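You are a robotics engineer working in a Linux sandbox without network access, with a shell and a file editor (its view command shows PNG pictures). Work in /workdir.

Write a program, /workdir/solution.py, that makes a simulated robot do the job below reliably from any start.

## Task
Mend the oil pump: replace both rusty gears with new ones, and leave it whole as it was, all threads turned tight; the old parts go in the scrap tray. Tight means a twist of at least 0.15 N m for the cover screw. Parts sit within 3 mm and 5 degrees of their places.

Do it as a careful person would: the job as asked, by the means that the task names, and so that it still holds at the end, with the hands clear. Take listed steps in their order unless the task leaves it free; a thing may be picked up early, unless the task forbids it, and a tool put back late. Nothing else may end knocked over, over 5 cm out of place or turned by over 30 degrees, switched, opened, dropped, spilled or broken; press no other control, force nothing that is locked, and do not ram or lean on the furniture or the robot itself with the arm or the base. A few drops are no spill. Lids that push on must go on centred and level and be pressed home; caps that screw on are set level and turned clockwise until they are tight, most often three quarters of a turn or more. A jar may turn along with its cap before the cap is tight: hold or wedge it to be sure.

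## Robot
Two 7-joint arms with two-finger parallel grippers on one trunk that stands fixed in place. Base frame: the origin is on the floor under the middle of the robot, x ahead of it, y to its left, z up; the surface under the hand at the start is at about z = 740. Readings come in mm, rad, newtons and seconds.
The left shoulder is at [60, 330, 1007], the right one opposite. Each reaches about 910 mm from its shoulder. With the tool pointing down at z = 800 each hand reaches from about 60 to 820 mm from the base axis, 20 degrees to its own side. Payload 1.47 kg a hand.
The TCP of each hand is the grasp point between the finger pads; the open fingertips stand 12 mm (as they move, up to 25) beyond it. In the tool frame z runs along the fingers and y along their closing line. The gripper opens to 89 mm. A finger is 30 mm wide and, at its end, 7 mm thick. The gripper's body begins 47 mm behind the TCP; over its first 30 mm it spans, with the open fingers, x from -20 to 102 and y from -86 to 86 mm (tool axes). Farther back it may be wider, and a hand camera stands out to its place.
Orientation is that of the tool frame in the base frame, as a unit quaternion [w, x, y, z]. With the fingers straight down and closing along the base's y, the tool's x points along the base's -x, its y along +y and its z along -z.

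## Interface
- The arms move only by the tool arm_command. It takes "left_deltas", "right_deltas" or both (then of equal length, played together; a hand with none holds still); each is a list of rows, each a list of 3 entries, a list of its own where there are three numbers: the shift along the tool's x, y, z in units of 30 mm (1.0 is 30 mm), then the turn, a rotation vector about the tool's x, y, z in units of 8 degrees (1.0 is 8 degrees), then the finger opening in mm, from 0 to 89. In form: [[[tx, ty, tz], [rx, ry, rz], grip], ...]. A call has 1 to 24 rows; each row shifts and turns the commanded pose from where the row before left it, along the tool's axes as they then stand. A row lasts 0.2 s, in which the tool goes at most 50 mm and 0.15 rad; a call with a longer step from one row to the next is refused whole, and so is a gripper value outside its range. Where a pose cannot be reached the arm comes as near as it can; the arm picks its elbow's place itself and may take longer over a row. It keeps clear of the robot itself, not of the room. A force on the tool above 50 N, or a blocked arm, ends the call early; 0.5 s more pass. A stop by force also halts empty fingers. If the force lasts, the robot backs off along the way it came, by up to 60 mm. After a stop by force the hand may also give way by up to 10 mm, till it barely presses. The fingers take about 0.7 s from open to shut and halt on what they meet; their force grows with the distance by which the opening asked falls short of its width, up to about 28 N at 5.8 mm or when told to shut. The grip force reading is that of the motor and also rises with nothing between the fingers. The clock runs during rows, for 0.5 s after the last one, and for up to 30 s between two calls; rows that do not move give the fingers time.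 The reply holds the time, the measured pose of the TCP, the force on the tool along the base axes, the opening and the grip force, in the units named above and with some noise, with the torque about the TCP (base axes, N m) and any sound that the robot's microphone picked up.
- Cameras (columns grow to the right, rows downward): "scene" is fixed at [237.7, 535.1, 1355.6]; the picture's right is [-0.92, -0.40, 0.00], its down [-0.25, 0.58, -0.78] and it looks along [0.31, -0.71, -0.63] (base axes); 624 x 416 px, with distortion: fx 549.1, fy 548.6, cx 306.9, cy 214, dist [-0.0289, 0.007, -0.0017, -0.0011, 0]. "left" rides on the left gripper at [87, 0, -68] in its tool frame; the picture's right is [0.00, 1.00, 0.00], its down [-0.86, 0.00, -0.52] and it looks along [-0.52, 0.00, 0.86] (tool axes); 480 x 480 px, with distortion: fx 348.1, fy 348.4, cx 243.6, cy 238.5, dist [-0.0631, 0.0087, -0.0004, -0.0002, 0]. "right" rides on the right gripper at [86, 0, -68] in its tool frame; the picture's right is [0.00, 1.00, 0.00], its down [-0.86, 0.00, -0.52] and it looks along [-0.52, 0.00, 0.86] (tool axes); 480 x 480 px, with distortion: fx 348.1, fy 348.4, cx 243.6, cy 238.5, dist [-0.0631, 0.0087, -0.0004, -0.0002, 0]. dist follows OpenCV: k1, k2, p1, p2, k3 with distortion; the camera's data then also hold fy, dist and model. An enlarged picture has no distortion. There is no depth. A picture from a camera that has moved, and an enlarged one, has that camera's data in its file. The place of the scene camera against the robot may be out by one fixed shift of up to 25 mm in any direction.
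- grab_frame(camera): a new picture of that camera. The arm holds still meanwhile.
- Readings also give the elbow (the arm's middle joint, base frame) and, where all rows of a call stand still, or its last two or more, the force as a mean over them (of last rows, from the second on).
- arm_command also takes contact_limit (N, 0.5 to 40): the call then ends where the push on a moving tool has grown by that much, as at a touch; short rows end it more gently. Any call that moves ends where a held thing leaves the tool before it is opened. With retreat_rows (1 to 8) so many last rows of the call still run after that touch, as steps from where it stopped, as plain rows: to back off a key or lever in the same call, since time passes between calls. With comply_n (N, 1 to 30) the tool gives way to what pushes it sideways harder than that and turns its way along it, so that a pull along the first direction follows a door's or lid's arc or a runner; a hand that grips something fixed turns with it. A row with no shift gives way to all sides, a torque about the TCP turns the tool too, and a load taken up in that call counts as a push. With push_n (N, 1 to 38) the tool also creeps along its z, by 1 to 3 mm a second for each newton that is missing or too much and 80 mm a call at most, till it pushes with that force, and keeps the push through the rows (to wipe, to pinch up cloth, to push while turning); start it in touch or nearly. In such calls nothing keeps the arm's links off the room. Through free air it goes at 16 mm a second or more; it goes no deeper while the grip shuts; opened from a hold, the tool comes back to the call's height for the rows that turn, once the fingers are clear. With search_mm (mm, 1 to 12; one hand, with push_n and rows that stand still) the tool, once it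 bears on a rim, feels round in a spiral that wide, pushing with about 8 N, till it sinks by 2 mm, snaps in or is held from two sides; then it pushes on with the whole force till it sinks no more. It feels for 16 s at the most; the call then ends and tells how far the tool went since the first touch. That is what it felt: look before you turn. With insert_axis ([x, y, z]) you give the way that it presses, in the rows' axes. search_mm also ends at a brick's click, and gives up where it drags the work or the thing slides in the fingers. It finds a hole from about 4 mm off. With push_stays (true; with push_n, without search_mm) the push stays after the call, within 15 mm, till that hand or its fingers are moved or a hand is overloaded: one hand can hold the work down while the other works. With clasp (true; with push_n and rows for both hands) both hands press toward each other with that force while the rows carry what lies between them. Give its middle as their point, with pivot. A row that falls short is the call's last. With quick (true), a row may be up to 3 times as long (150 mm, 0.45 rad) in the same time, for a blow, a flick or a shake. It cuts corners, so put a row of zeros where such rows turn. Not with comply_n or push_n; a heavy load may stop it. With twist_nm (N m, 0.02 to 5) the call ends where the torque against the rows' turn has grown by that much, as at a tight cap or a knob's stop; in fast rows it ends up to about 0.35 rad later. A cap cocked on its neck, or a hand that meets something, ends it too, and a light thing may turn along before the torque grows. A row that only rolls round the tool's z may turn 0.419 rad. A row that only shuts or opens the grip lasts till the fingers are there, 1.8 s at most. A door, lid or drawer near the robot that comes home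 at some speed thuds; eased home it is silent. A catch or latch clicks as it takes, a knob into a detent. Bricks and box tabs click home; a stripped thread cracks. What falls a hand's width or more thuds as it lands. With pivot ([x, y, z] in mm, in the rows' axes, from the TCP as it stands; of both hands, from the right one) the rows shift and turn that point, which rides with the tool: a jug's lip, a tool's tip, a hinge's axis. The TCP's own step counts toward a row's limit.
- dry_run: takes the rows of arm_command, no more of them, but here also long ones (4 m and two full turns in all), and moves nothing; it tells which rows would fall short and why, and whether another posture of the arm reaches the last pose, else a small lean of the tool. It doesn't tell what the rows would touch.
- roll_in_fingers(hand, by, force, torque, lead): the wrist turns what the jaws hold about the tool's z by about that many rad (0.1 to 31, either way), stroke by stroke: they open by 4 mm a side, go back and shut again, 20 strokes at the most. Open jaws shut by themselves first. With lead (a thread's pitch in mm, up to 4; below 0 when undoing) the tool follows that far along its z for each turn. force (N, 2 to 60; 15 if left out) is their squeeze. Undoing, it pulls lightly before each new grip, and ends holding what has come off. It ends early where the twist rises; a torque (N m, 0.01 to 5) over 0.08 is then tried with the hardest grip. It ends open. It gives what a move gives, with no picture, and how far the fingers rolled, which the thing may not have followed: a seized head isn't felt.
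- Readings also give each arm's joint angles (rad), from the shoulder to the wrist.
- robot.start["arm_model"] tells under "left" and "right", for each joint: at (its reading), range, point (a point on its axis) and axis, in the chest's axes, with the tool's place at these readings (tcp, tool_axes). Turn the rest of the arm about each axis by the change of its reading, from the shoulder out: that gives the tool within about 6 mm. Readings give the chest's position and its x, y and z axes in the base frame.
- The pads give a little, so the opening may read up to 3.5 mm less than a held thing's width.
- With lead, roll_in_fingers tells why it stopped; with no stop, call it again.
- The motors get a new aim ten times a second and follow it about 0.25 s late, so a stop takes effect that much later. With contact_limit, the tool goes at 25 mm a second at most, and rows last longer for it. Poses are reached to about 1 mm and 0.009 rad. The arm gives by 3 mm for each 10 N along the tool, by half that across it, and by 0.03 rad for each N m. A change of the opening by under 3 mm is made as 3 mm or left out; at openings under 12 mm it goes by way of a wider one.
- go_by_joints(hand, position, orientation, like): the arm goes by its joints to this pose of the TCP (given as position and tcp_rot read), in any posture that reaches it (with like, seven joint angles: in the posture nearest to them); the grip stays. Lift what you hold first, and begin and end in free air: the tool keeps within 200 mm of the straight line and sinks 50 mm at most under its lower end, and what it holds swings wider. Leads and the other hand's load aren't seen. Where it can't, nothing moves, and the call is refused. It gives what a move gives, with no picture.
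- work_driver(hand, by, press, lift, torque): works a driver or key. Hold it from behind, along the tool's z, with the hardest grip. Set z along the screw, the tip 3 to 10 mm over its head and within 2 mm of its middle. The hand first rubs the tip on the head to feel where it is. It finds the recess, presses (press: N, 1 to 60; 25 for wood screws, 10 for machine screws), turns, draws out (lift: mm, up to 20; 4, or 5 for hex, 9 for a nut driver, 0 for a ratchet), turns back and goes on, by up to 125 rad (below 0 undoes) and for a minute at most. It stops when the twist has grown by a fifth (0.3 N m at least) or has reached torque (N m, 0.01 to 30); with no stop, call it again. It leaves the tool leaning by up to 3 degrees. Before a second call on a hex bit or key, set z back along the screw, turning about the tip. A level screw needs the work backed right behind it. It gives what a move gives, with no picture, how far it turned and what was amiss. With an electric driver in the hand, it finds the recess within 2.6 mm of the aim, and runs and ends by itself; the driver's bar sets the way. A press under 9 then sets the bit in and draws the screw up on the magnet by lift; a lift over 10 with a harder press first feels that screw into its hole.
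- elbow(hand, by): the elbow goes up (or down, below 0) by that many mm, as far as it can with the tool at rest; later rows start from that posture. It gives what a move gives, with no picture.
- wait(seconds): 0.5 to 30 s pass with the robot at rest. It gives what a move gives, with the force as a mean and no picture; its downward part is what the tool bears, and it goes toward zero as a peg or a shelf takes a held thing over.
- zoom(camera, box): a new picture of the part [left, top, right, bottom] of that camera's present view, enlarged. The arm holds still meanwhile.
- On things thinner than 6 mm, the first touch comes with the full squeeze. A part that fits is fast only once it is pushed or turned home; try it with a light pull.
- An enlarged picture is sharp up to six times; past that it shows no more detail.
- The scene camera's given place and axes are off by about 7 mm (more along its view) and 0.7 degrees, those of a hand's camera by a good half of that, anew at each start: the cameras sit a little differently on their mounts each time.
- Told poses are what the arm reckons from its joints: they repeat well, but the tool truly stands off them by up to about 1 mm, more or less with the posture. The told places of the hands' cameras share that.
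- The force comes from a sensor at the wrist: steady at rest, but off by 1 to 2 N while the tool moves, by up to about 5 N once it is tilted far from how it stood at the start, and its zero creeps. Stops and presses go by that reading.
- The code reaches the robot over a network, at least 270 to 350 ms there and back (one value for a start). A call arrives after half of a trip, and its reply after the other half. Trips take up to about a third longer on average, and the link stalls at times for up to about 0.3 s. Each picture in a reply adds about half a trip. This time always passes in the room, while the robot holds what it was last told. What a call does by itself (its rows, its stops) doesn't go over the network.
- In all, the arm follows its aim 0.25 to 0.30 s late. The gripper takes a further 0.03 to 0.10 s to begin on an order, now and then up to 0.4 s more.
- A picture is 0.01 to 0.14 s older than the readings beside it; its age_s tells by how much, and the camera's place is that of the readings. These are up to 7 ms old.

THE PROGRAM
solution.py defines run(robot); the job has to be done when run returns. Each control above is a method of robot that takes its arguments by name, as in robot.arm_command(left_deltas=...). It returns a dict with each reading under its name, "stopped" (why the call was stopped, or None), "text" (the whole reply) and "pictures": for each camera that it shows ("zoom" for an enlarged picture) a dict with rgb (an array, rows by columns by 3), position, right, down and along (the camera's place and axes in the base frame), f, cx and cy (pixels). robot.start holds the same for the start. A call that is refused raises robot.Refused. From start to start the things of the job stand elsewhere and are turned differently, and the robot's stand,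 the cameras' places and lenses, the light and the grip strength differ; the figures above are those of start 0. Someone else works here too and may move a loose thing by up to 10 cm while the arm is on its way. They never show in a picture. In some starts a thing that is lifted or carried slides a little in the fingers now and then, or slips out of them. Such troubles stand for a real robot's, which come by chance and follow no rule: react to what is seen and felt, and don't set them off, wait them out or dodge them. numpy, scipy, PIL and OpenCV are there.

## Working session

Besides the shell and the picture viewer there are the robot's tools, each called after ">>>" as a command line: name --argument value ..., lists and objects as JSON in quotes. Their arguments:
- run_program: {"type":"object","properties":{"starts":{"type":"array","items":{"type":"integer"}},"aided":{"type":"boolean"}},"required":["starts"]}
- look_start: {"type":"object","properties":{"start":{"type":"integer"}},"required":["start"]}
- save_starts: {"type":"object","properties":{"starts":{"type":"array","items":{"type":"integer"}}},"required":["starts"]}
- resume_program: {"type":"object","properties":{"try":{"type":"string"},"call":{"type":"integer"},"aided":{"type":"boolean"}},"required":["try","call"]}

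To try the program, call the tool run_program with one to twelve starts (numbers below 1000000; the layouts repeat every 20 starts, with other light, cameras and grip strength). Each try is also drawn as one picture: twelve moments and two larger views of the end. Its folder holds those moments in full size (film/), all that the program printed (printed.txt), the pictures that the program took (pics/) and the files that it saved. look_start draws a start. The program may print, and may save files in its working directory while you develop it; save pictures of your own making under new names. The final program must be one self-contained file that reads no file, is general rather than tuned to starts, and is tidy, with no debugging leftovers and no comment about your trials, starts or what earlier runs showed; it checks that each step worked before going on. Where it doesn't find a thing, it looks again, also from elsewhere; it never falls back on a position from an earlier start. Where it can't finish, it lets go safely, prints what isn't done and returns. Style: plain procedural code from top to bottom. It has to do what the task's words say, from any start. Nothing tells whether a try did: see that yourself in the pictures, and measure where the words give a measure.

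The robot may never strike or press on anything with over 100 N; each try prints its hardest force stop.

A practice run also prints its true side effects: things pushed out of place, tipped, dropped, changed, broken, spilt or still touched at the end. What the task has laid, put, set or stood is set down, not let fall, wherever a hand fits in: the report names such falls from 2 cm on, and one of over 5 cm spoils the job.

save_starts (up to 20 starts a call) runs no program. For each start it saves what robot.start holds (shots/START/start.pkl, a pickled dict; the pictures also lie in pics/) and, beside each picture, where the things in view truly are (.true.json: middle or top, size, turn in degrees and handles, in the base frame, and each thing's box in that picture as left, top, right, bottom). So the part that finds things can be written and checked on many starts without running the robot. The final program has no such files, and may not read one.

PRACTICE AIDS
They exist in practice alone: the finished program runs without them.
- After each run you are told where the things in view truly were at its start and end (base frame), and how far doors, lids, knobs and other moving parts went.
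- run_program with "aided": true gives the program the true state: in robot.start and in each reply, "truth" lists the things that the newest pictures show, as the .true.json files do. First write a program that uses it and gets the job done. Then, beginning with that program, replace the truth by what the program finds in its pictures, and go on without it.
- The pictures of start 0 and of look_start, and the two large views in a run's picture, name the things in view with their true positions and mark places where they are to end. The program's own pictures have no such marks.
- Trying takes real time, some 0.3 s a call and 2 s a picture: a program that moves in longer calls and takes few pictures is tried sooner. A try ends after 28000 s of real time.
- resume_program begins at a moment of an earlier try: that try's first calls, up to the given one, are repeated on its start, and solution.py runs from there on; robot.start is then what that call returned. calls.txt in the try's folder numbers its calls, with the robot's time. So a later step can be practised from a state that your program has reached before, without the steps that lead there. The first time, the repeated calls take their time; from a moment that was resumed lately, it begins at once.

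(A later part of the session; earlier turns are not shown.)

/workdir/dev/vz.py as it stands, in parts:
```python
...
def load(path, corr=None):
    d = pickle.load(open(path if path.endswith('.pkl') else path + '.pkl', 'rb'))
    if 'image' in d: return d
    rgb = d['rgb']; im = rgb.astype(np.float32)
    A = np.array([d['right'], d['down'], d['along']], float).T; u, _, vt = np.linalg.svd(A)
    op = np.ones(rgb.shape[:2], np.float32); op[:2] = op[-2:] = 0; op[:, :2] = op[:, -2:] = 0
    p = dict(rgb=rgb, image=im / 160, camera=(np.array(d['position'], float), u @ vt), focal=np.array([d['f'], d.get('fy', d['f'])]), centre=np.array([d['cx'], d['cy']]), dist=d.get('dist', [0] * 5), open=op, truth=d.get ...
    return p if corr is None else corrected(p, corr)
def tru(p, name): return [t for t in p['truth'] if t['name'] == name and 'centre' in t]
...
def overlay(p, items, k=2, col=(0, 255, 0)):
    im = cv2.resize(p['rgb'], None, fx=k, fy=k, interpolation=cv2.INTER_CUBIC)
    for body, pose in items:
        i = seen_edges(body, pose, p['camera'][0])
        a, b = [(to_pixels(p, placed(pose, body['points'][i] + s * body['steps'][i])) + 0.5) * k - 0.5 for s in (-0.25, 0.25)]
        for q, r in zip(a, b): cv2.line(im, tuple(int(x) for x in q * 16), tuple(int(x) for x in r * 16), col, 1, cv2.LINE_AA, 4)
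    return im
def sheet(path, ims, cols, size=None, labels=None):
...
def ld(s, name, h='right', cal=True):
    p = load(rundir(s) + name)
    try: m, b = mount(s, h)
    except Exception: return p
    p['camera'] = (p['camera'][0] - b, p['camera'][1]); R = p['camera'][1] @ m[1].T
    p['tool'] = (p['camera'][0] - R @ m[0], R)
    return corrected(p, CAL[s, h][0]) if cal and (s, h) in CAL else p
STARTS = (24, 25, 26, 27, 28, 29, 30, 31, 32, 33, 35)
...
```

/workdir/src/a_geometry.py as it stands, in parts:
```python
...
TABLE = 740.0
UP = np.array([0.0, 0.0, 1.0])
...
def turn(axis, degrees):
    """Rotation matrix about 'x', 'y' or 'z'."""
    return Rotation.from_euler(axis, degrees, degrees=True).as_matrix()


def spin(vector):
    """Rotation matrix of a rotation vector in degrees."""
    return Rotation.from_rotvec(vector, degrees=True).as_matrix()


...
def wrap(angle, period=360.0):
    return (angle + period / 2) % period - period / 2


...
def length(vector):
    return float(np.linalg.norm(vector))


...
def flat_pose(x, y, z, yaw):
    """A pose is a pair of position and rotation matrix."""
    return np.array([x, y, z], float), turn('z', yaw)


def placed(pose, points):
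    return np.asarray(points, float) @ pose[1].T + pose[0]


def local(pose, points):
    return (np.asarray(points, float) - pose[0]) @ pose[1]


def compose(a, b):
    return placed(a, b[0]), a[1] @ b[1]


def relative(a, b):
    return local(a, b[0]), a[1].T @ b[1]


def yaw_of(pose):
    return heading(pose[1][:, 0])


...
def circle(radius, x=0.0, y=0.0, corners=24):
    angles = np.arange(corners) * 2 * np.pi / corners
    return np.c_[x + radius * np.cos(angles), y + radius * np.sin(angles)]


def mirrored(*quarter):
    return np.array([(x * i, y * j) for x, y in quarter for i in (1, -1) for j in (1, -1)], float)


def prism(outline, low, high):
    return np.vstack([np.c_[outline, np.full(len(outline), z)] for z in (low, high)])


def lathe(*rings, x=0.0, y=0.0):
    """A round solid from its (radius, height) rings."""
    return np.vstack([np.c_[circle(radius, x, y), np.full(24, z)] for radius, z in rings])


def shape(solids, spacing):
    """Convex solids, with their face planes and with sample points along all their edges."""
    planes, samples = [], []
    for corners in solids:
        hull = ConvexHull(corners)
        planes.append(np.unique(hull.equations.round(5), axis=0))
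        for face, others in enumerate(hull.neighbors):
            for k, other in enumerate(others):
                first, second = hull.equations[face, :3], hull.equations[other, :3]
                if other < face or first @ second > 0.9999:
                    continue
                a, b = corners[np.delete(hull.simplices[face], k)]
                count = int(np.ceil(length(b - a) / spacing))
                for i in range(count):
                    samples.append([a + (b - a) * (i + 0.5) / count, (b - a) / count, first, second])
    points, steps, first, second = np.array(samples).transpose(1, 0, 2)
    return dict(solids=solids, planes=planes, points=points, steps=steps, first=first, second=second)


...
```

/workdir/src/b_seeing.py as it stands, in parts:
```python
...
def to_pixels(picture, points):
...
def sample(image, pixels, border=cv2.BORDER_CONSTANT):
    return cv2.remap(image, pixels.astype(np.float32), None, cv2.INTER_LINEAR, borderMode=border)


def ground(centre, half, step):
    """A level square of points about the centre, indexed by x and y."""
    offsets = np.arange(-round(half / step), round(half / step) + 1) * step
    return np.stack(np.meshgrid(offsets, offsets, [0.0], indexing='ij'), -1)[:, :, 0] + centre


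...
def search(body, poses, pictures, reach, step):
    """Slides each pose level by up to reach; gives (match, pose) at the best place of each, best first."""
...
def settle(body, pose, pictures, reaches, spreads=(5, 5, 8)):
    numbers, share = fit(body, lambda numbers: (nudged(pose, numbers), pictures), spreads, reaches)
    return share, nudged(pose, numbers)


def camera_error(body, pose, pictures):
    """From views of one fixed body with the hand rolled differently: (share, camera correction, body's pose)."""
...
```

View /workdir/v/a.png

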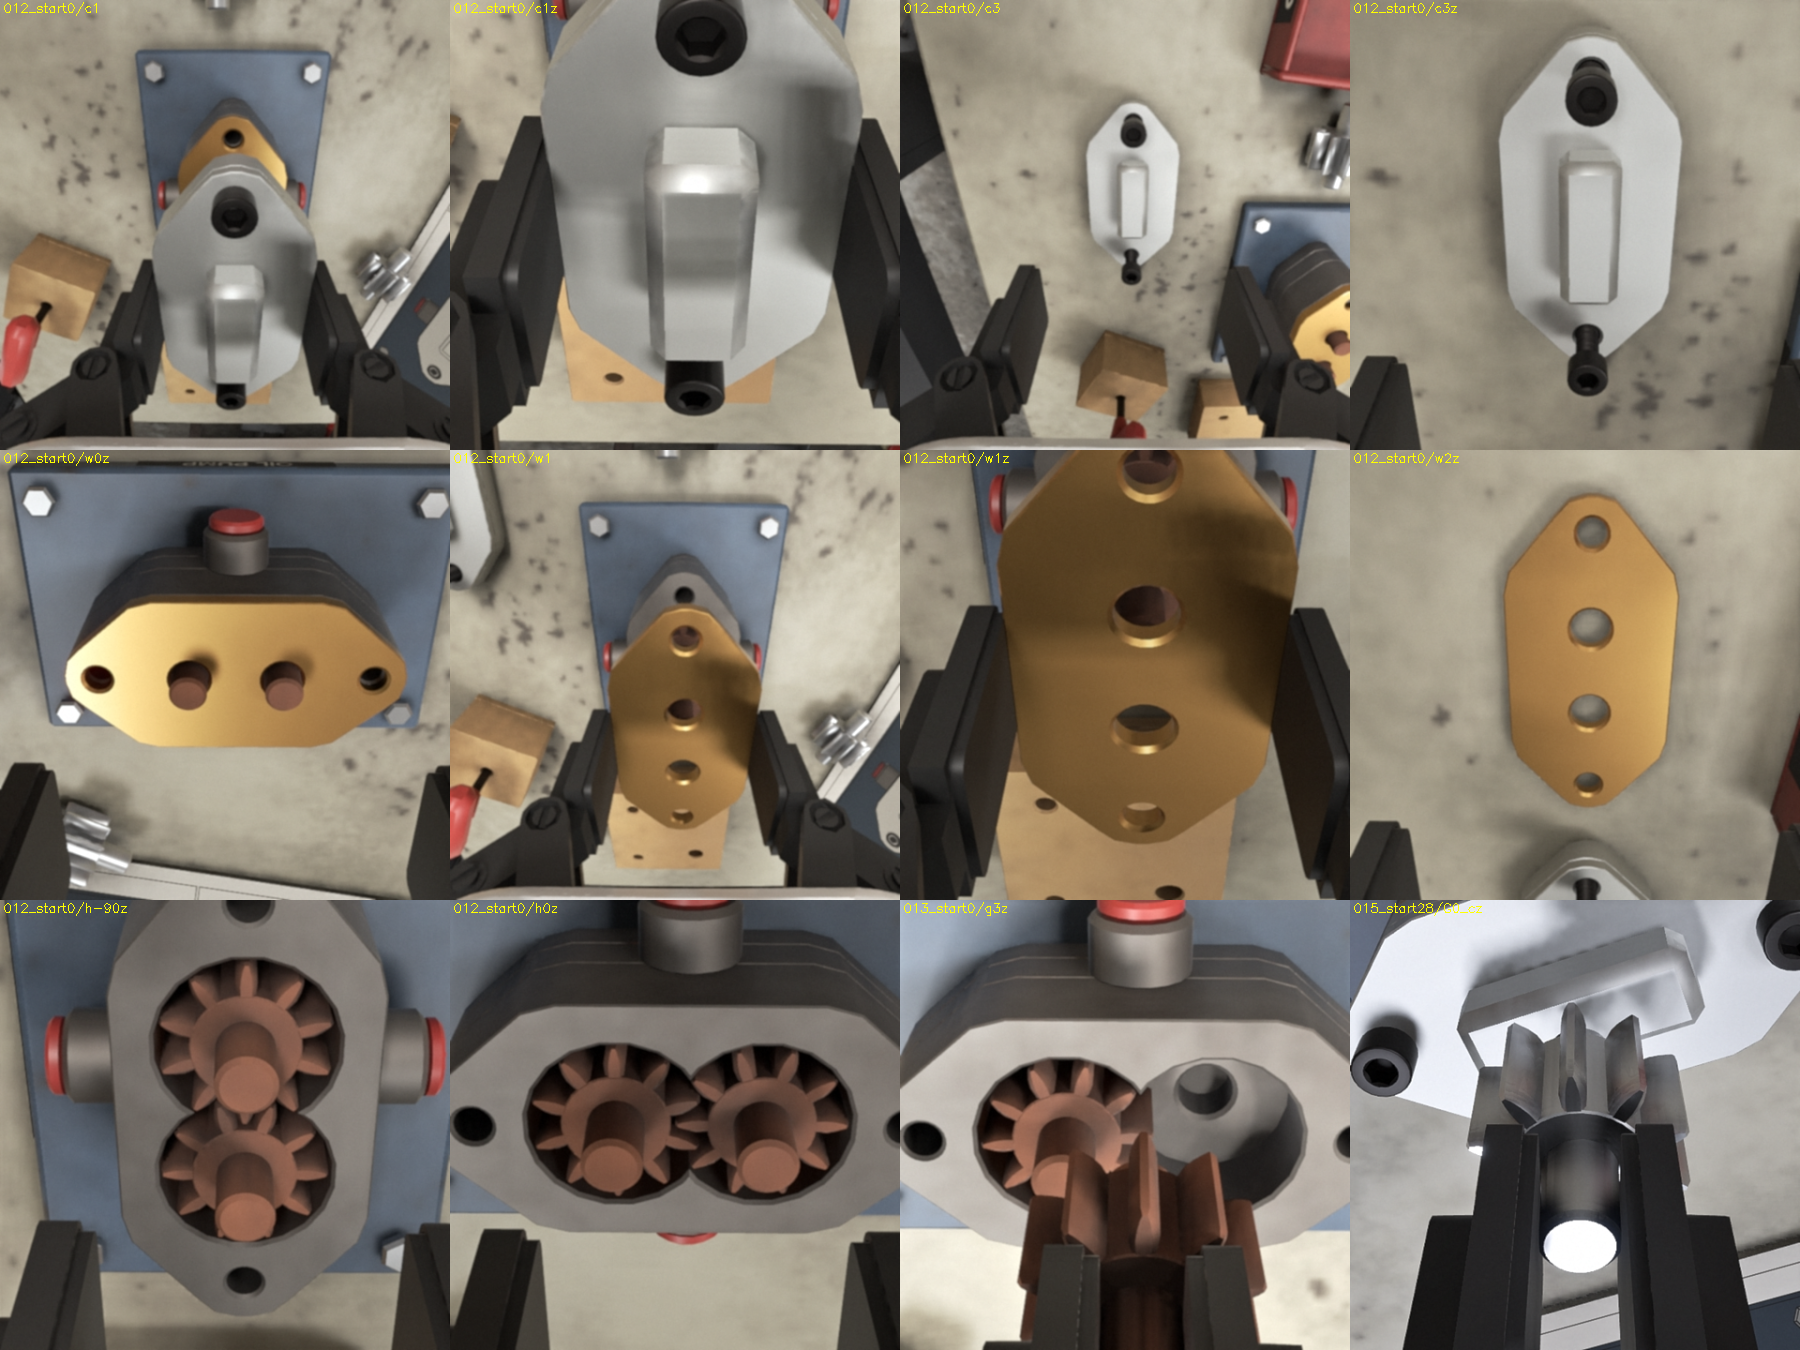

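```bash
cd /workdir && python3 - <<'E'
s=open('src/a_geometry.py').read()
s=s.replace('''def shape(solids, spacing):
    """Convex solids, with their face planes and with sample points along all their edges."""''','''def bore(radius, x, z):
    """A flat lens that stands for the rim of a hole."""
    return np.vstack([lathe((radius, z + 0.05), x=x), [x, 0, z + 0.6], [x, 0, z - 0.6]])


def shape(solids, spacing, above=-np.inf):
    """Convex solids, with their face planes and with sample points along their edges."""''')
s=s.replace('''                for i in range(count):
                    samples.append([a + (b - a) * (i + 0.5) / count, (b - a) / count, first, second])
''','''                points = [a + (b - a) * (i + 0.5) / count for i in range(count)]
                samples += [[point, (b - a) / count, first, second] for point in points if point[2] > above]
''')
s=s.replace('''def lathe(*rings, x=0.0, y=0.0):''','''def lathe(*rings, x=0.0):''').replace("circle(radius, x, y), np.full(24, z)","circle(radius, x), np.full(24, z)")
s=s.replace('''def prism(outline, low, high):''','''def box(xs, ys, zs):
    return np.array([(x, y, z) for x in xs for y in ys for z in zs], float)


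def prism(outline, low, high):''')
open('src/a_geometry.py','w').write(s)
E
cat > src/c_models.py <<'E'


# ---------------------------------------------------------------- the things of the job (mm)

SCREW_SPAN, SEAT_SPAN, PITCH = 44.5, 15.0, 1.25
HOUSING_TOP, PLATE_TOP, COVER_TOP = 56.0, 62.0, 78.0
HEAD_HEIGHT, SOCKET_DEPTH, THREAD_LENGTH, GEAR_SEAT = 8.0, 4.9, 8.0, 47.5
OUTLINE = mirrored((26, 26.8), (33, 25), (53.5, 7), (55.1, 0))
BASE = [prism(mirrored((80, 55)), 0, 10), prism(circle(10, 0, 34.5), -39.5, 39.5)[:, [0, 2, 1]]]
BASE += [prism(circle(4.9, x, y, 6), 10, 16.5) for x, y in mirrored((69, 44))]
SIDES = (-1, 1)


def boss(z):
    return np.vstack([prism(mirrored((24, 6.4), (21, 10)), z, z + 11.5), prism(mirrored((21, 6.4)), z, z + 15)])


def heads(z):
    return [prism(circle(6.4, side * SCREW_SPAN), z, z + HEAD_HEIGHT) for side in SIDES]


PUMP_SHUT = shape(BASE + heads(COVER_TOP) + [prism(OUTLINE, 10, COVER_TOP), prism(mirrored((21, 6.4)), COVER_TOP, 93)], 3)
PUMP_UNDONE = shape(BASE + heads(COVER_TOP + THREAD_LENGTH) + PUMP_SHUT['solids'][-2:], 3)
PUMP_PLATED = shape(BASE + [prism(OUTLINE, 10, PLATE_TOP)] + [bore(5.2, side * SCREW_SPAN, PLATE_TOP) for side in SIDES]
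                    + [lathe((6, PLATE_TOP), (6, 71), (5, 72), x=side * SEAT_SPAN) for side in SIDES], 3)
PUMP_OPEN = shape(BASE + [prism(OUTLINE, 10, HOUSING_TOP)] + [bore(radius, side * x, HOUSING_TOP) for side in SIDES
                                                              for radius, x in ((4.2, SCREW_SPAN), (19.6, SEAT_SPAN))], 3)
PLATE = shape([prism(OUTLINE, 0, 6)] + [bore(radius, side * x, 6) for side in SIDES
                                        for radius, x in ((5.2, SCREW_SPAN), (7, SEAT_SPAN))], 3)
COVER_HELD = shape([prism(OUTLINE, 0, 16), boss(16)] + heads(16), 3)
COVER_LYING = shape([prism(OUTLINE, 0, 16), boss(16)] + heads(32), 3)

TOOTH = np.vstack([prism(np.array([(r, side * half) for r, half in rim for side in SIDES]), low, high) for rim, low, high in (
    (((10.5, 1.2), (14.5, 1.3), (17.9, 0.45)), -12.2, 7), (((10.5, 1.1), (14.5, 1.15), (17.35, 0.25)), -13.5, 8.5))])
GEAR_SOLIDS = [TOOTH @ turn('z', 36 * k).T for k in range(10)]
GEAR_SOLIDS += [lathe((11, -13.5), (11, 8.5)), lathe((5, -24.5), (6, -23.5), (6, 23.5), (5, 24.5))]
GEAR, GEAR_SEATED = shape(GEAR_SOLIDS, 2.5), shape(GEAR_SOLIDS, 2, above=7.5)
GEAR_RESTS = (0, 44, 90, 125, 180)

KEY_HANDLE = np.vstack([prism(mirrored((8, 3.05), (3.5, 8)), -27.2, 27.2), prism(mirrored((4, 3)), -31.9, 31.9)])
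KEY = shape([KEY_HANDLE[:, ::-1] + [0, 0, 76.3], prism(circle(3.4, corners=6), 0, 70)], 2)
KEY_BLOCK = shape([prism(mirrored((30, 30)), 0, 39.5)], 3)
GEAR_BLOCK = shape([prism(mirrored((55, 50)), 0, 30)], 4)
TRAY = shape([box((-60, 60), (-55, 55), (0, 4))] + [box((side * 56, side * 60), (-55, 55), (0, 30)) for side in SIDES]
             + [box((-60, 60), (side * 51, side * 55), (0, 30)) for side in SIDES], 4)
LEAFLET = shape([(sheet - [0, 0, 66]) @ turn('y', 30).T + [0, 0, 57] for sheet in (
    box((0, 1), (-85, 335), (0, 141)), box((-0.1, 0), (-68.5, 68.5), (19, 113)), box((-0.1, 0), (76, 229), (8, 141)))], 6)


def hand_solids(opening):
    """The gripper in its tool frame: fingertips, fingers and knuckles, then body, camera and wrist."""
    tip = np.interp(opening, (0, 25, 40, 55, 70, 89), (24.5, 25.4, 24.2, 22.2, 18.7, 12.4))
    solids = []
    for side in SIDES:
        inner = side * opening / 2
        solids += [box((-15, 15), (inner, inner + side * 7), (tip - 8, tip)),
                   box((-15, 15), (inner, inner + side * 14), (tip - 40, tip - 8)),
                   box((-19, 19), (inner + side * 3, inner + side * 40), (-47, tip - 38))]
    return solids + [box((-22, 104), (-45, 45), (-100, -47)), box((-22, 40), (-86, 86), (-100, -47)),
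                     box((-78, 60), (-55, 55), (-200, -110)), prism(circle(115, corners=8), -310, -205)]
E
cat > src/d_finding.py <<'E'


# ---------------------------------------------------------------- finding things in pictures

def without(picture, solids, margin=0):
    """The picture with the parts that these solids cover left out."""
    shown = picture['open'].copy()
    for corners in solids:
        outline = cv2.convexHull(to_pixels(picture, corners).round().astype(np.int32))
        cv2.fillConvexPoly(shown, outline, 0)
        cv2.polylines(shown, [outline], True, 0, 2 * margin + 1)
    return dict(picture, open=shown)


def tints(picture):
    """Log ratios of red to green and of green to blue, counted from the bench's own colour."""
    image = np.log(cv2.GaussianBlur(picture['image'], (0, 0), 1) + 0.02)
    ratios = image[..., :2] - image[..., 1:]
    light = image[..., 1] * picture['open'] - 9 * (1 - picture['open'])
    return ratios - np.median(ratios[light > np.percentile(light, 60)], axis=0)


def colour_cue(low, high):
    return lambda picture: ((tints(picture) > low) & (tints(picture) < high)).all(2).astype(np.float32)


def metal_cue(picture):
    """How crowded with crisp edges the picture is."""
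    grey = cv2.GaussianBlur(picture['image'].mean(2), (0, 0), 0.6)
    crisp = abs(grey - cv2.GaussianBlur(grey, (0, 0), 1.5)) / np.median(grey[picture['open'] > 0])
    return (crisp / 0.06).clip(0, 1) ** 2


def likely_places(pictures, cue, grid, radius, count):
    """The points of a level grid where most views show the cue, strongest first."""
    radius /= length(grid[1, 0] - grid[0, 0])
    total, views = 0, 0
    for picture in pictures:
        pixels = to_pixels(picture, grid)
        shown = sample(picture['open'], pixels)
        total, views = total + shown * sample(cue(picture), pixels), views + shown
    score = ndimage.gaussian_filter(total, radius / 2) / (ndimage.gaussian_filter(views, radius / 2) + 0.5)
    peaks = np.argwhere((score == ndimage.maximum_filter(score, int(3 * radius))) & (score > 0.03))
    return [grid[i, j] for i, j in sorted(peaks, key=lambda peak: -score[tuple(peak)])[:count]]


def match(body, poses, pictures, reach, step, spreads=(5, 5, 8, 1.5)):
    """Share of edges met and pose, for the best of these poses once slid and fitted."""
    rough = search(body, poses, pictures, reach, step)[0][1]
    return settle(body, rough, pictures, step * np.array([2.5, 1.5, 0.9, 0.5]), spreads)


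def showing(pictures, point):
    pixels = [to_pixels(picture, np.array([[point]])) for picture in pictures]
    return [picture for picture, pixel in zip(pictures, pixels) if sample(picture['open'], pixel)[0, 0] > 0.5]


BLUE = colour_cue((-0.5, -0.6), (-0.06, -0.15))
RED = colour_cue((0.3, -0.4), (1.5, 0.1))
WOOD = colour_cue((0.07, 0.05), (0.3, 0.4))
LOOKS = {
    'pump': (PUMP_SHUT, BLUE, 10, 70, range(-180, 0, 10)),
    'tray': (TRAY, RED, 10, 55, range(-180, 0, 6)),
    'gear block': (GEAR_BLOCK, WOOD, 30, 50, range(-180, 0, 6)),
    'key block': (KEY_BLOCK, WOOD, 35, 28, range(-135, -45, 9)),
    'leaflet': (LEAFLET, BLUE, 57, 45, range(-36, 37, 4))}


def discover(name, pictures):
    """Tries a thing's shape wherever the pictures show its colour; gives the best share and pose."""
    body, cue, height, radius, yaws = LOOKS[name]
    best = 0, None
    for point in likely_places(pictures, cue, ground([600, 0, TABLE + height], 500, 4), radius, 4):
        views = showing(pictures, point)
        for reach in (45, 10) if views else ():
            share, pose = match(body, [flat_pose(*point[:2], TABLE, yaw) for yaw in yaws], views, reach, 2.5)
            point = pose[0]
            best = max(best, (share, pose), key=lambda found: found[0])
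    return best


def resting_gear(point, tilt, yaw, roll=18):
    """A gear that rests at this point with its long stub tilted from the vertical."""
    rotation = turn('z', yaw) @ turn('y', tilt) @ turn('z', roll)
    return point - UP * (np.vstack(GEAR_SOLIDS) @ rotation[2]).min(), rotation


def match_gear(pictures, point, reach):
    """Tries all the ways in which a gear can rest near the point."""
    found = []
    for tilt, roll in [(tilt, 18) for tilt in GEAR_RESTS] + [(90, 0)]:
        yaws = range(0, 360, 10) if tilt % 180 else range(0, 36, 6)
        found.append(match(GEAR, [resting_gear(point, tilt, yaw, roll) for yaw in yaws], pictures, reach, 0.8, (3, 3, 6, 1.5, 2, 2)))
    return max(found, key=lambda result: result[0])
E
sed -i 's/\[a-c\]_/[a-d]_/' dev/vz.py
cat > /tmp/t8.py <<'E'
exec(open('dev/vz.py').read())
def masked(p,w=89):
    return without(p,[placed(p['tool'],c) for c in hand_solids(w)[:6]],4)
ims=[]
for s in STARTS:
    t0=time.time()
    st=[masked(ld(s,'s0'+h,h,False)) for h in ('left','right')]
    sh,pose=discover('pump',st); T=tru(ld(s,'s0right'),'pump cover')[0]
    out='%d start pump %.2f %s |'%(s,sh,np.round(pose[0][:2]-T['centre'][:2]))
    pics=[masked(ld(s,n+h,h)) for h in ('left','right') for n in ('s1','s2')]
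    allt=sum([p['truth'] for p in pics],[]); items=[]; cur=pics
    for name,tn in (('pump','pump cover'),('tray','scrap tray'),('gear block','gear block'),('key block','key block'),('leaflet',None)):
        sh,pose=discover(name,cur); T=[t for t in allt if t['name']==tn and 'centre' in t]
        out+=' %s %.2f'%(name,sh)
        if pose is None: continue
        if T: out+=' %s %.0f'%(np.round(pose[0][:2]-T[0]['centre'][:2]),wrap(yaw_of(pose)-T[0]['yaw'],180))
        else: out+=' %s %.0f'%(np.round(pose[0]),yaw_of(pose))
        items.append((LOOKS[name][0],pose))
        if name=='key block':
            sh,kp=match(KEY,[flat_pose(*pose[0][:2],746,y) for y in range(-180,0,8)],showing(pics,pose[0]+[0,0,85]),8,1.5); items.append((KEY,kp)); out+=' key %.2f'%sh
        else: cur=[without(p,[placed(pose,c) for c in LOOKS[name][0]['solids']],3) for p in cur]
    print(out,'%.1fs'%(time.time()-t0))
    P=items[0][1][0]
    sol=[placed(po,c) for b,po in items for c in b['solids']]+[placed(items[-1][1],box((-33,200),(-85,335),(-57+57,0)))]
    cur=[without(p,sol,4) for p in pics]
    G=ground(P+[-40,-60,22],260,2)
    c=likely_places(cur,metal_cue,G,18,5); T=[t['centre'] for t in allt if t['name']=='new gear' and 'centre' in t]
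    print('     gears',[(np.round(x[:2]-P[:2]).tolist(),round(min(length((x-t)[:2]) for t in T))) for x in c])
    if s in (25,26,31): ims+=[overlay(dict(p,rgb=(p['rgb']*(.5+.5*p['open'][...,None])).astype(np.uint8)),items,1) for p in pics]
sheet('v/a.png',ims,4,480)
E
python3 /tmp/t8.py
```

```text
24 start pump 0.55 [-5.  3.] | pump 0.68 [ 1. -0.] -0 tray 0.75 [-1. -0.] -0 gear block 0.87 [ 1. -1.] -0 key block 0.78 [ 0. -1.] -0 key 0.69 leaflet 0.79 [ 790. -105.  743.] -3 7.5s
     gears [([-22.0, -156.0], 3), ([-96.0, -34.0], 2), ([190.0, -320.0], 270), ([-246.0, -320.0], 276), ([40.0, -320.0], 176)]
25 start pump 0.48 [-1. -4.] | pump 0.64 [-1.  0.] -0 tray 0.76 [-2. -1.] 0 gear block 0.79 [-1.  0.] -0 key block 0.77 [-0. -0.] 0 key 0.73 leaflet 0.72 [ 888. -231.  743.] 15 8.6s
     gears [([-2.0, -94.0], 3), ([-100.0, -2.0], 7), ([-242.0, -320.0], 332), ([-244.0, -258.0], 292), ([30.0, -320.0], 230)]
26 start pump 0.56 [-0.  2.] | pump 0.53 [-1. -0.] 0 tray 0.67 [ 0. -0.] 0 gear block 0.65 [-1.  2.] -0 key block 0.56 [-3.  2.] 0 key 0.58 leaflet 0.67 [ 870. -109.  740.] -4 7.6s
     gears [([86.0, -276.0], 3), ([-114.0, 30.0], 3), ([-60.0, -320.0], 150), ([28.0, -320.0], 71), ([188.0, -320.0], 114)]
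27 start pump 0.64 [-1.  4.] | pump 0.70 [-0. -0.] -0 tray 0.69 [1. 0.] -0 gear block 0.90 [ 1. -0.] 0 key block 0.81 [ 1. -0.] 0 key 0.74 leaflet 0.77 [ 785. -166.  743.] -4 7.6s
     gears [([86.0, -128.0], 5), ([30.0, -290.0], 5), ([194.0, -320.0], 162), ([-34.0, -320.0], 74), ([-242.0, -320.0], 278)]
28 start pump 0.58 [7. 1.] | pump 0.62 [1. 1.] -0 tray 0.65 [-0.  1.] -0 gear block 0.89 [ 1. -0.] -0 key block 0.64 [-0.  0.] -0 key 0.78 leaflet 0.70 [804. -59. 743.] 3 7.5s
     gears [([90.0, -130.0], 5), ([-60.0, -252.0], 4), ([190.0, -320.0], 220), ([-244.0, -320.0], 196), ([50.0, -320.0], 133)]
29 start pump 0.59 [ 0. -5.] | pump 0.56 [-0. -1.] 1 tray 0.73 [-1. -2.] 0 gear block 0.71 [-0. -1.] -0 key block 0.70 [ 1. -0.] -0 key 0.83 leaflet 0.67 [822.  -0. 743.] 3 7.1s
     gears [([100.0, 18.0], 3), ([86.0, -94.0], 4), ([-68.0, -320.0], 275), ([60.0, -320.0], 231), ([-236.0, -320.0], 393)]
30 start pump 0.41 [-5. -2.] | pump 0.64 [-1. -1.] -0 tray 0.65 [ 1. -2.] -1 gear block 0.69 [-1. -1.] -0 key block 0.79 [-0. -1.] 0 key 0.76 leaflet 0.72 [ 818. -196.  743.] -3 7.0s
     gears [([32.0, -278.0], 4), ([102.0, -178.0], 5), ([192.0, -320.0], 168), ([-242.0, -320.0], 275), ([-60.0, -320.0], 100)]
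31 start pump 0.68 [-8. -0.] | pump 0.53 [ 0. -1.] 1 tray 0.65 [ 0. -2.] -1 gear block 0.71 [ 0. -2.] -1 key block 0.85 [-0. -1.] -1 key 0.75 leaflet 0.76 [ 888. -112.  740.] -6 6.7s
     gears [([110.0, -32.0], 4), ([-106.0, -56.0], 7), ([-242.0, -320.0], 298), ([188.0, -320.0], 302), ([-122.0, -320.0], 268)]
32 start pump 0.42 [ 1. -3.] | pump 0.66 [-1. -1.] -0 tray 0.61 [ 0. -1.] 0 gear block 0.78 [-1. -1.] 0 key block 0.69 [-1. -1.] -0 key 0.83 leaflet 0.74 [ 742. -123.  743.] 7 8.7s
     gears [([86.0, -2.0], 1), ([80.0, -72.0], 2), ([62.0, -320.0], 250), ([-240.0, -320.0], 406), ([144.0, -320.0], 258)]
33 start pump 0.65 [ 3. -1.] | pump 0.68 [ 1. -0.] -0 tray 0.74 [ 0. -1.] 1 gear block 0.81 [-1.  0.] -0 key block 0.71 [-1.  1.] -0 key 0.78 leaflet 0.77 [806. -91. 741.] 11 8.3s
     gears [([106.0, -210.0], 6), ([-112.0, -24.0], 7), ([-78.0, -320.0], 213), ([190.0, -320.0], 144), ([-238.0, -320.0], 318)]
35 start pump 0.57 [ 1. -2.] | pump 0.59 [-1. -0.] 0 tray 0.71 [-1. -1.] 1 gear block 0.74 [-1. -0.] -0 key block 0.70 [ 0. -1.] 1 key 0.74 leaflet 0.79 [ 856. -116.  743.] 4 6.7s
     gears [([86.0, -130.0], 7), ([102.0, -254.0], 4), ([192.0, -320.0], 115), ([66.0, -320.0], 75), ([24.0, -320.0], 100)]
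```

View /workdir/v/a.png

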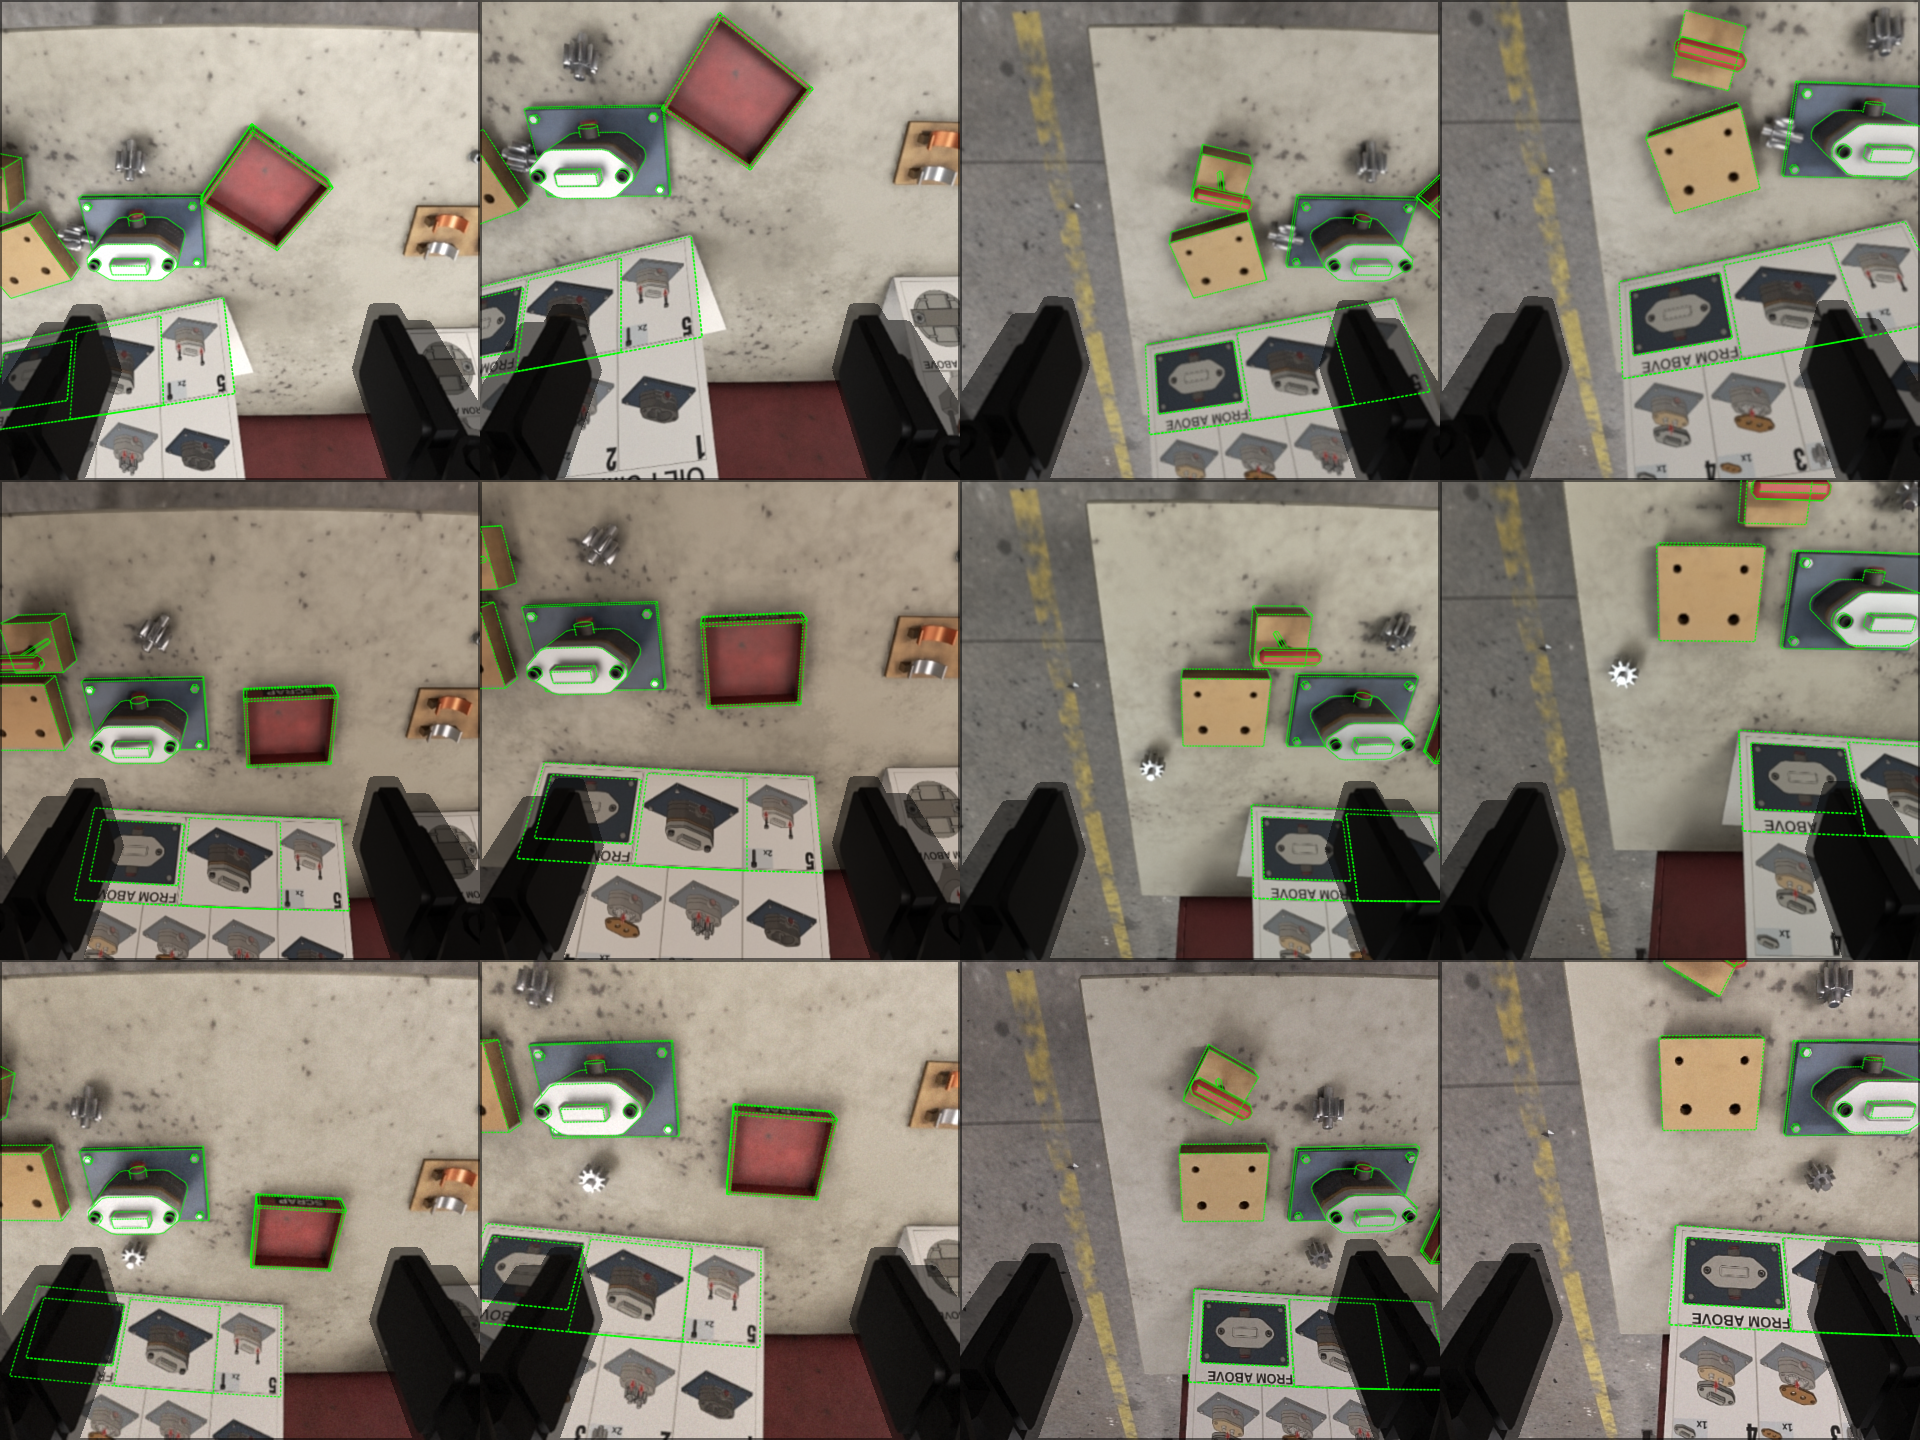

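```bash
cd /workdir
cat > /tmp/t9.py <<'E'
exec(open('dev/vz.py').read())
sys.path.insert(0,'dev'); from lay import lay
def masked(p,w=89,m=4):
    return without(p,[placed(p['tool'],c) for c in hand_solids(w)[:6]],m)
def Q(q): return Rotation.from_quat(np.roll(q,-1)).as_matrix()
out=[]
for s in range(20):
    st=pickle.load(open(f'shots/{s}/start.pkl','rb')); pics=[]
    for h in ('left','right'):
        pickle.dump(st['pictures'][h],open('/tmp/x.pkl','wb')); p=load('/tmp/x.pkl'); p['tool']=(np.array(st[h+'_position']),Q(st[h+'_tcp_rot'])); pics.append(masked(p))
    sh,pose=discover('pump',pics); T=[t for t in lay(s) if t['name']=='pump cover'][0]
    out.append('%d:%.2f %s %.0f'%(s,sh,np.round(pose[0][:2]-T['centre'][:2]),yaw_of(pose)))
print(out)
ims=[]
for s in (24,26,27,28,29,30,32,35):
  for g in (0,1):
    o=''
    for n in 'abc':
        try: p=masked(ld(s,f'G{g}_{n}z'),12,1)
        except Exception as e: continue
        tool=p['tool']; t=min(tru(p,'new gear'),key=lambda t:length(t['centre']-tool[0]))
        if n=='a': g0=(np.array([0,0,36.5]),tool[1].T@turn('z',t['yaw']))
        ar=lambda v:(compose(tool,(g0[0]+v[:3],spin(v[3:])@g0[1])),[p])
        v,sh=fit(GEAR,ar,(2,.7,5,1,3,5),[4,2.5,1.5,.8,.5]); o+=' %s %.2f %s truth %s %d|'%(n,sh,np.round(v,1),np.round(local(tool,t['centre'])-g0[0],1),t['tilt'])
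        if n=='c' and s in (28,30): ims.append(overlay(dict(p,rgb=(p['rgb']*(.5+.5*p['open'][...,None])).astype(np.uint8)),[(GEAR,ar(v)[0])]))
    if o: print(s,g,o)
R='runs/012_start0/'
pics=[load(R+n) for n in ('p0z','p-90z','p-180z')]
sh,n,pump=camera_error(PUMP_UNDONE,flat_pose(500,-70,740,-90),pics); print(sh,n,pump[0])
for nm,B,po in (('c3z',COVER_LYING,flat_pose(370,20,740,-90)),('w2z',PLATE,flat_pose(370,150,740,-90)),('w0z',PUMP_PLATED,pump),('h0z',PUMP_OPEN,pump),('h-90z',GEAR_SEATED,None),('c1',COVER_HELD,flat_pose(500,-70,851,-90)),('w1',PLATE,flat_pose(500,-70,836.5,-90)),('../013_start0/g3z',PUMP_OPEN,pump)):
    p=load(R+nm,n)
    if po is None:
        it=[]
        for side in SIDES:
            sh,pose=match(B,[compose(pump,flat_pose(side*15,0,GEAR_SEAT,y)) for y in range(0,36,4)],[p],3,.5,(1,1,5,2)); it.append((B,pose)); print(nm,sh,np.round(relative(pump,pose)[0],1),yaw_of(relative(pump,pose)))
    else:
        sh,pose=match(B,[po],[p],8,1); print(nm,'%.2f'%sh,np.round(pose[0]-po[0],1),round(yaw_of(pose),1)); it=[(B,pose)]
    ims.append(overlay(p,it))
sheet('v/a.png',ims,4,480)
E
python3 /tmp/t9.py
```

```text
['0:0.66 [5. 1.] -90', '1:0.59 [ 2. -2.] -90', '2:0.47 [-2. -0.] -90', '3:0.63 [-1.  2.] -89', '4:0.53 [-8. -3.] -90', '5:0.69 [ 2. -0.] -90', '6:0.59 [-8.  2.] -90', '7:0.67 [-3. -1.] -90', '8:0.60 [-1. -7.] -90', '9:0.49 [-5.  4.] -90', '10:0.46 [-4. -3.] -90', '11:0.71 [ 6. -3.] -89', '12:0.64 [-0.  7.] -89', '13:0.56 [ 5. -1.] -90', '14:0.48 [-3.  8.] -91', '15:0.54 [ 1. -4.] -91', '16:0.49 [ 3. -5.] -90', '17:0.50 [-5. -1.] -90', '18:0.52 [-2.  4.] -91', '19:0.53 [-4. -0.] -90']
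26 0  a 0.74 [ 0.3  0.4 -0.  -0.7 -0.2  0.8] truth [ 0.4 -0.4 -0.9] 1| b 0.80 [ 0.4  0.4 -0.1 -0.7 -0.2  0.8] truth [ 0.7 -0.6  0. ] 0| c 0.83 [ 0.3  0.4 -0.  -0.6 -0.2  0.8] truth [-0.2 -1.1 -0.5] 1|
27 1  a 0.71 [-1.3 -0.5 -0.3  0.1  0.1 -0. ] truth [-0.3 -0.2  0.1] 0| b 0.74 [-1.2 -0.5 -0.4  0.  -0.  -0.3] truth [-0.1  0.4 -0.7] 0| c 0.75 [-1.4 -0.5 -0.2  0.   0.2 -0.2] truth [-0.2  0.1  0.1] 0|
28 0  a 0.76 [-0.3  0.3  0.1  0.3  0.1  0.6] truth [ 0.   0.2 -0.7] 0| b 0.79 [-0.3  0.4  0.1  0.2  0.2  0.3] truth [0.6 0.5 0.7] 0| c 0.83 [-0.3  0.5  3.6 -0.1 -0.3 -2.4] truth [0.5 0.6 3.4] 1|
28 1  a 0.76 [-0.6  0.6  0.3 -0.6  0.1 -0.1] truth [-0.6  1.  -0.1] 1| b 0.81 [-0.6  0.6  0.2 -0.5  0.  -0.1] truth [0.  0.7 0.4] 1| c 0.84 [-0.5  0.6  0.1 -0.6 -0.  -0.1] truth [-0.5  0.8  0.3] 1|
29 1  a 0.71 [-1.  -0.3  0.8  0.8  0.1  0.7] truth [ 0.2 -0.4 -0.1] 1| b 0.78 [-1.1 -0.2  0.8  0.5  0.1  0.3] truth [ 0.8 -0.4  0.7] 1| c 0.76 [-0.9 -0.1  0.6  0.4 -0.   0.2] truth [-0.2  0.2  0.3] 1|
30 0  a 0.79 [-0.1  0.3  0.6 -0.8  0.2 -0.1] truth [-0.1  0.6  0.4] 1| b 0.83 [-0.1  0.3  0.6 -0.8  0.1 -0.2] truth [-0.1  0.3  1. ] 1| c 0.86 [ 0.3  0.2  5.3 -0.2  0.8 -3. ] truth [ 0.  -0.3  5.3] 0|
30 1  a 0.77 [ 0.3 -0.   0.1  0.6  0.3  0.4] truth [ 0.6 -0.7 -0.3] 1| b 0.79 [ 0.3 -0.   0.1  0.6  0.3  0.4] truth [ 1.1  0.  -0.2] 0| c 0.81 [ 0.3 -0.   0.   0.5  0.3  0.5] truth [ 0.4  0.4 -0.1] 0|
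32 0  a 0.72 [-0.8  0.1 -0.4 -0.1  0.1 -0.4] truth [-0.5  0.7 -1.4] 0| b 0.76 [-0.8  0.1 -0.4 -0.1  0.1 -0.5] truth [-0.9  0.4 -1. ] 0| c 0.77 [-0.7  0.1 -0.5 -0.1  0.1 -0.4] truth [-0.4  0.3 -0.4] 0|
32 1  a 0.76 [-0.8  0.2  0.5 -0.5  0.2 -0.1] truth [-0.4  0.6 -0.8] 0| b 0.83 [-0.6  0.1  0.2 -0.4  0.1 -0. ] truth [-0.8  0.6 -0.2] 0| c 0.82 [-0.4  0.2 -0.  -0.4 -0.1 -0. ] truth [-0.6  0.7 -0.3] 0|
0.6927122620839506 [-2.26922085  3.13973375 -9.3665256   0.39885791  0.09321157 -0.36088703] [501.71692971 -69.14911952 740.        ]
c3z 0.67 [ 2.1  0.8 -0.9] -90.0
w2z 0.75 [ 2.3  0.6 -1.2] -90.2
w0z 0.73 [0.2 0.2 0.1] -90.0
h0z 0.74 [ 0.7  0.3 -0.8] -90.2
h-90z 0.7165607529069641 [-15.4  -0.1  49.1] -0.15037938115033603
h-90z 0.7374712364634433 [14.2 -0.1 49. ] 17.985553411807814
c1 0.58 [ 2.2  0.2 -0.5] -89.8
w1 0.64 [ 1.7  0.8 -0.1] -90.0
../013_start0/g3z 0.67 [ 0.9 -0.1 -0.8] -90.2
```

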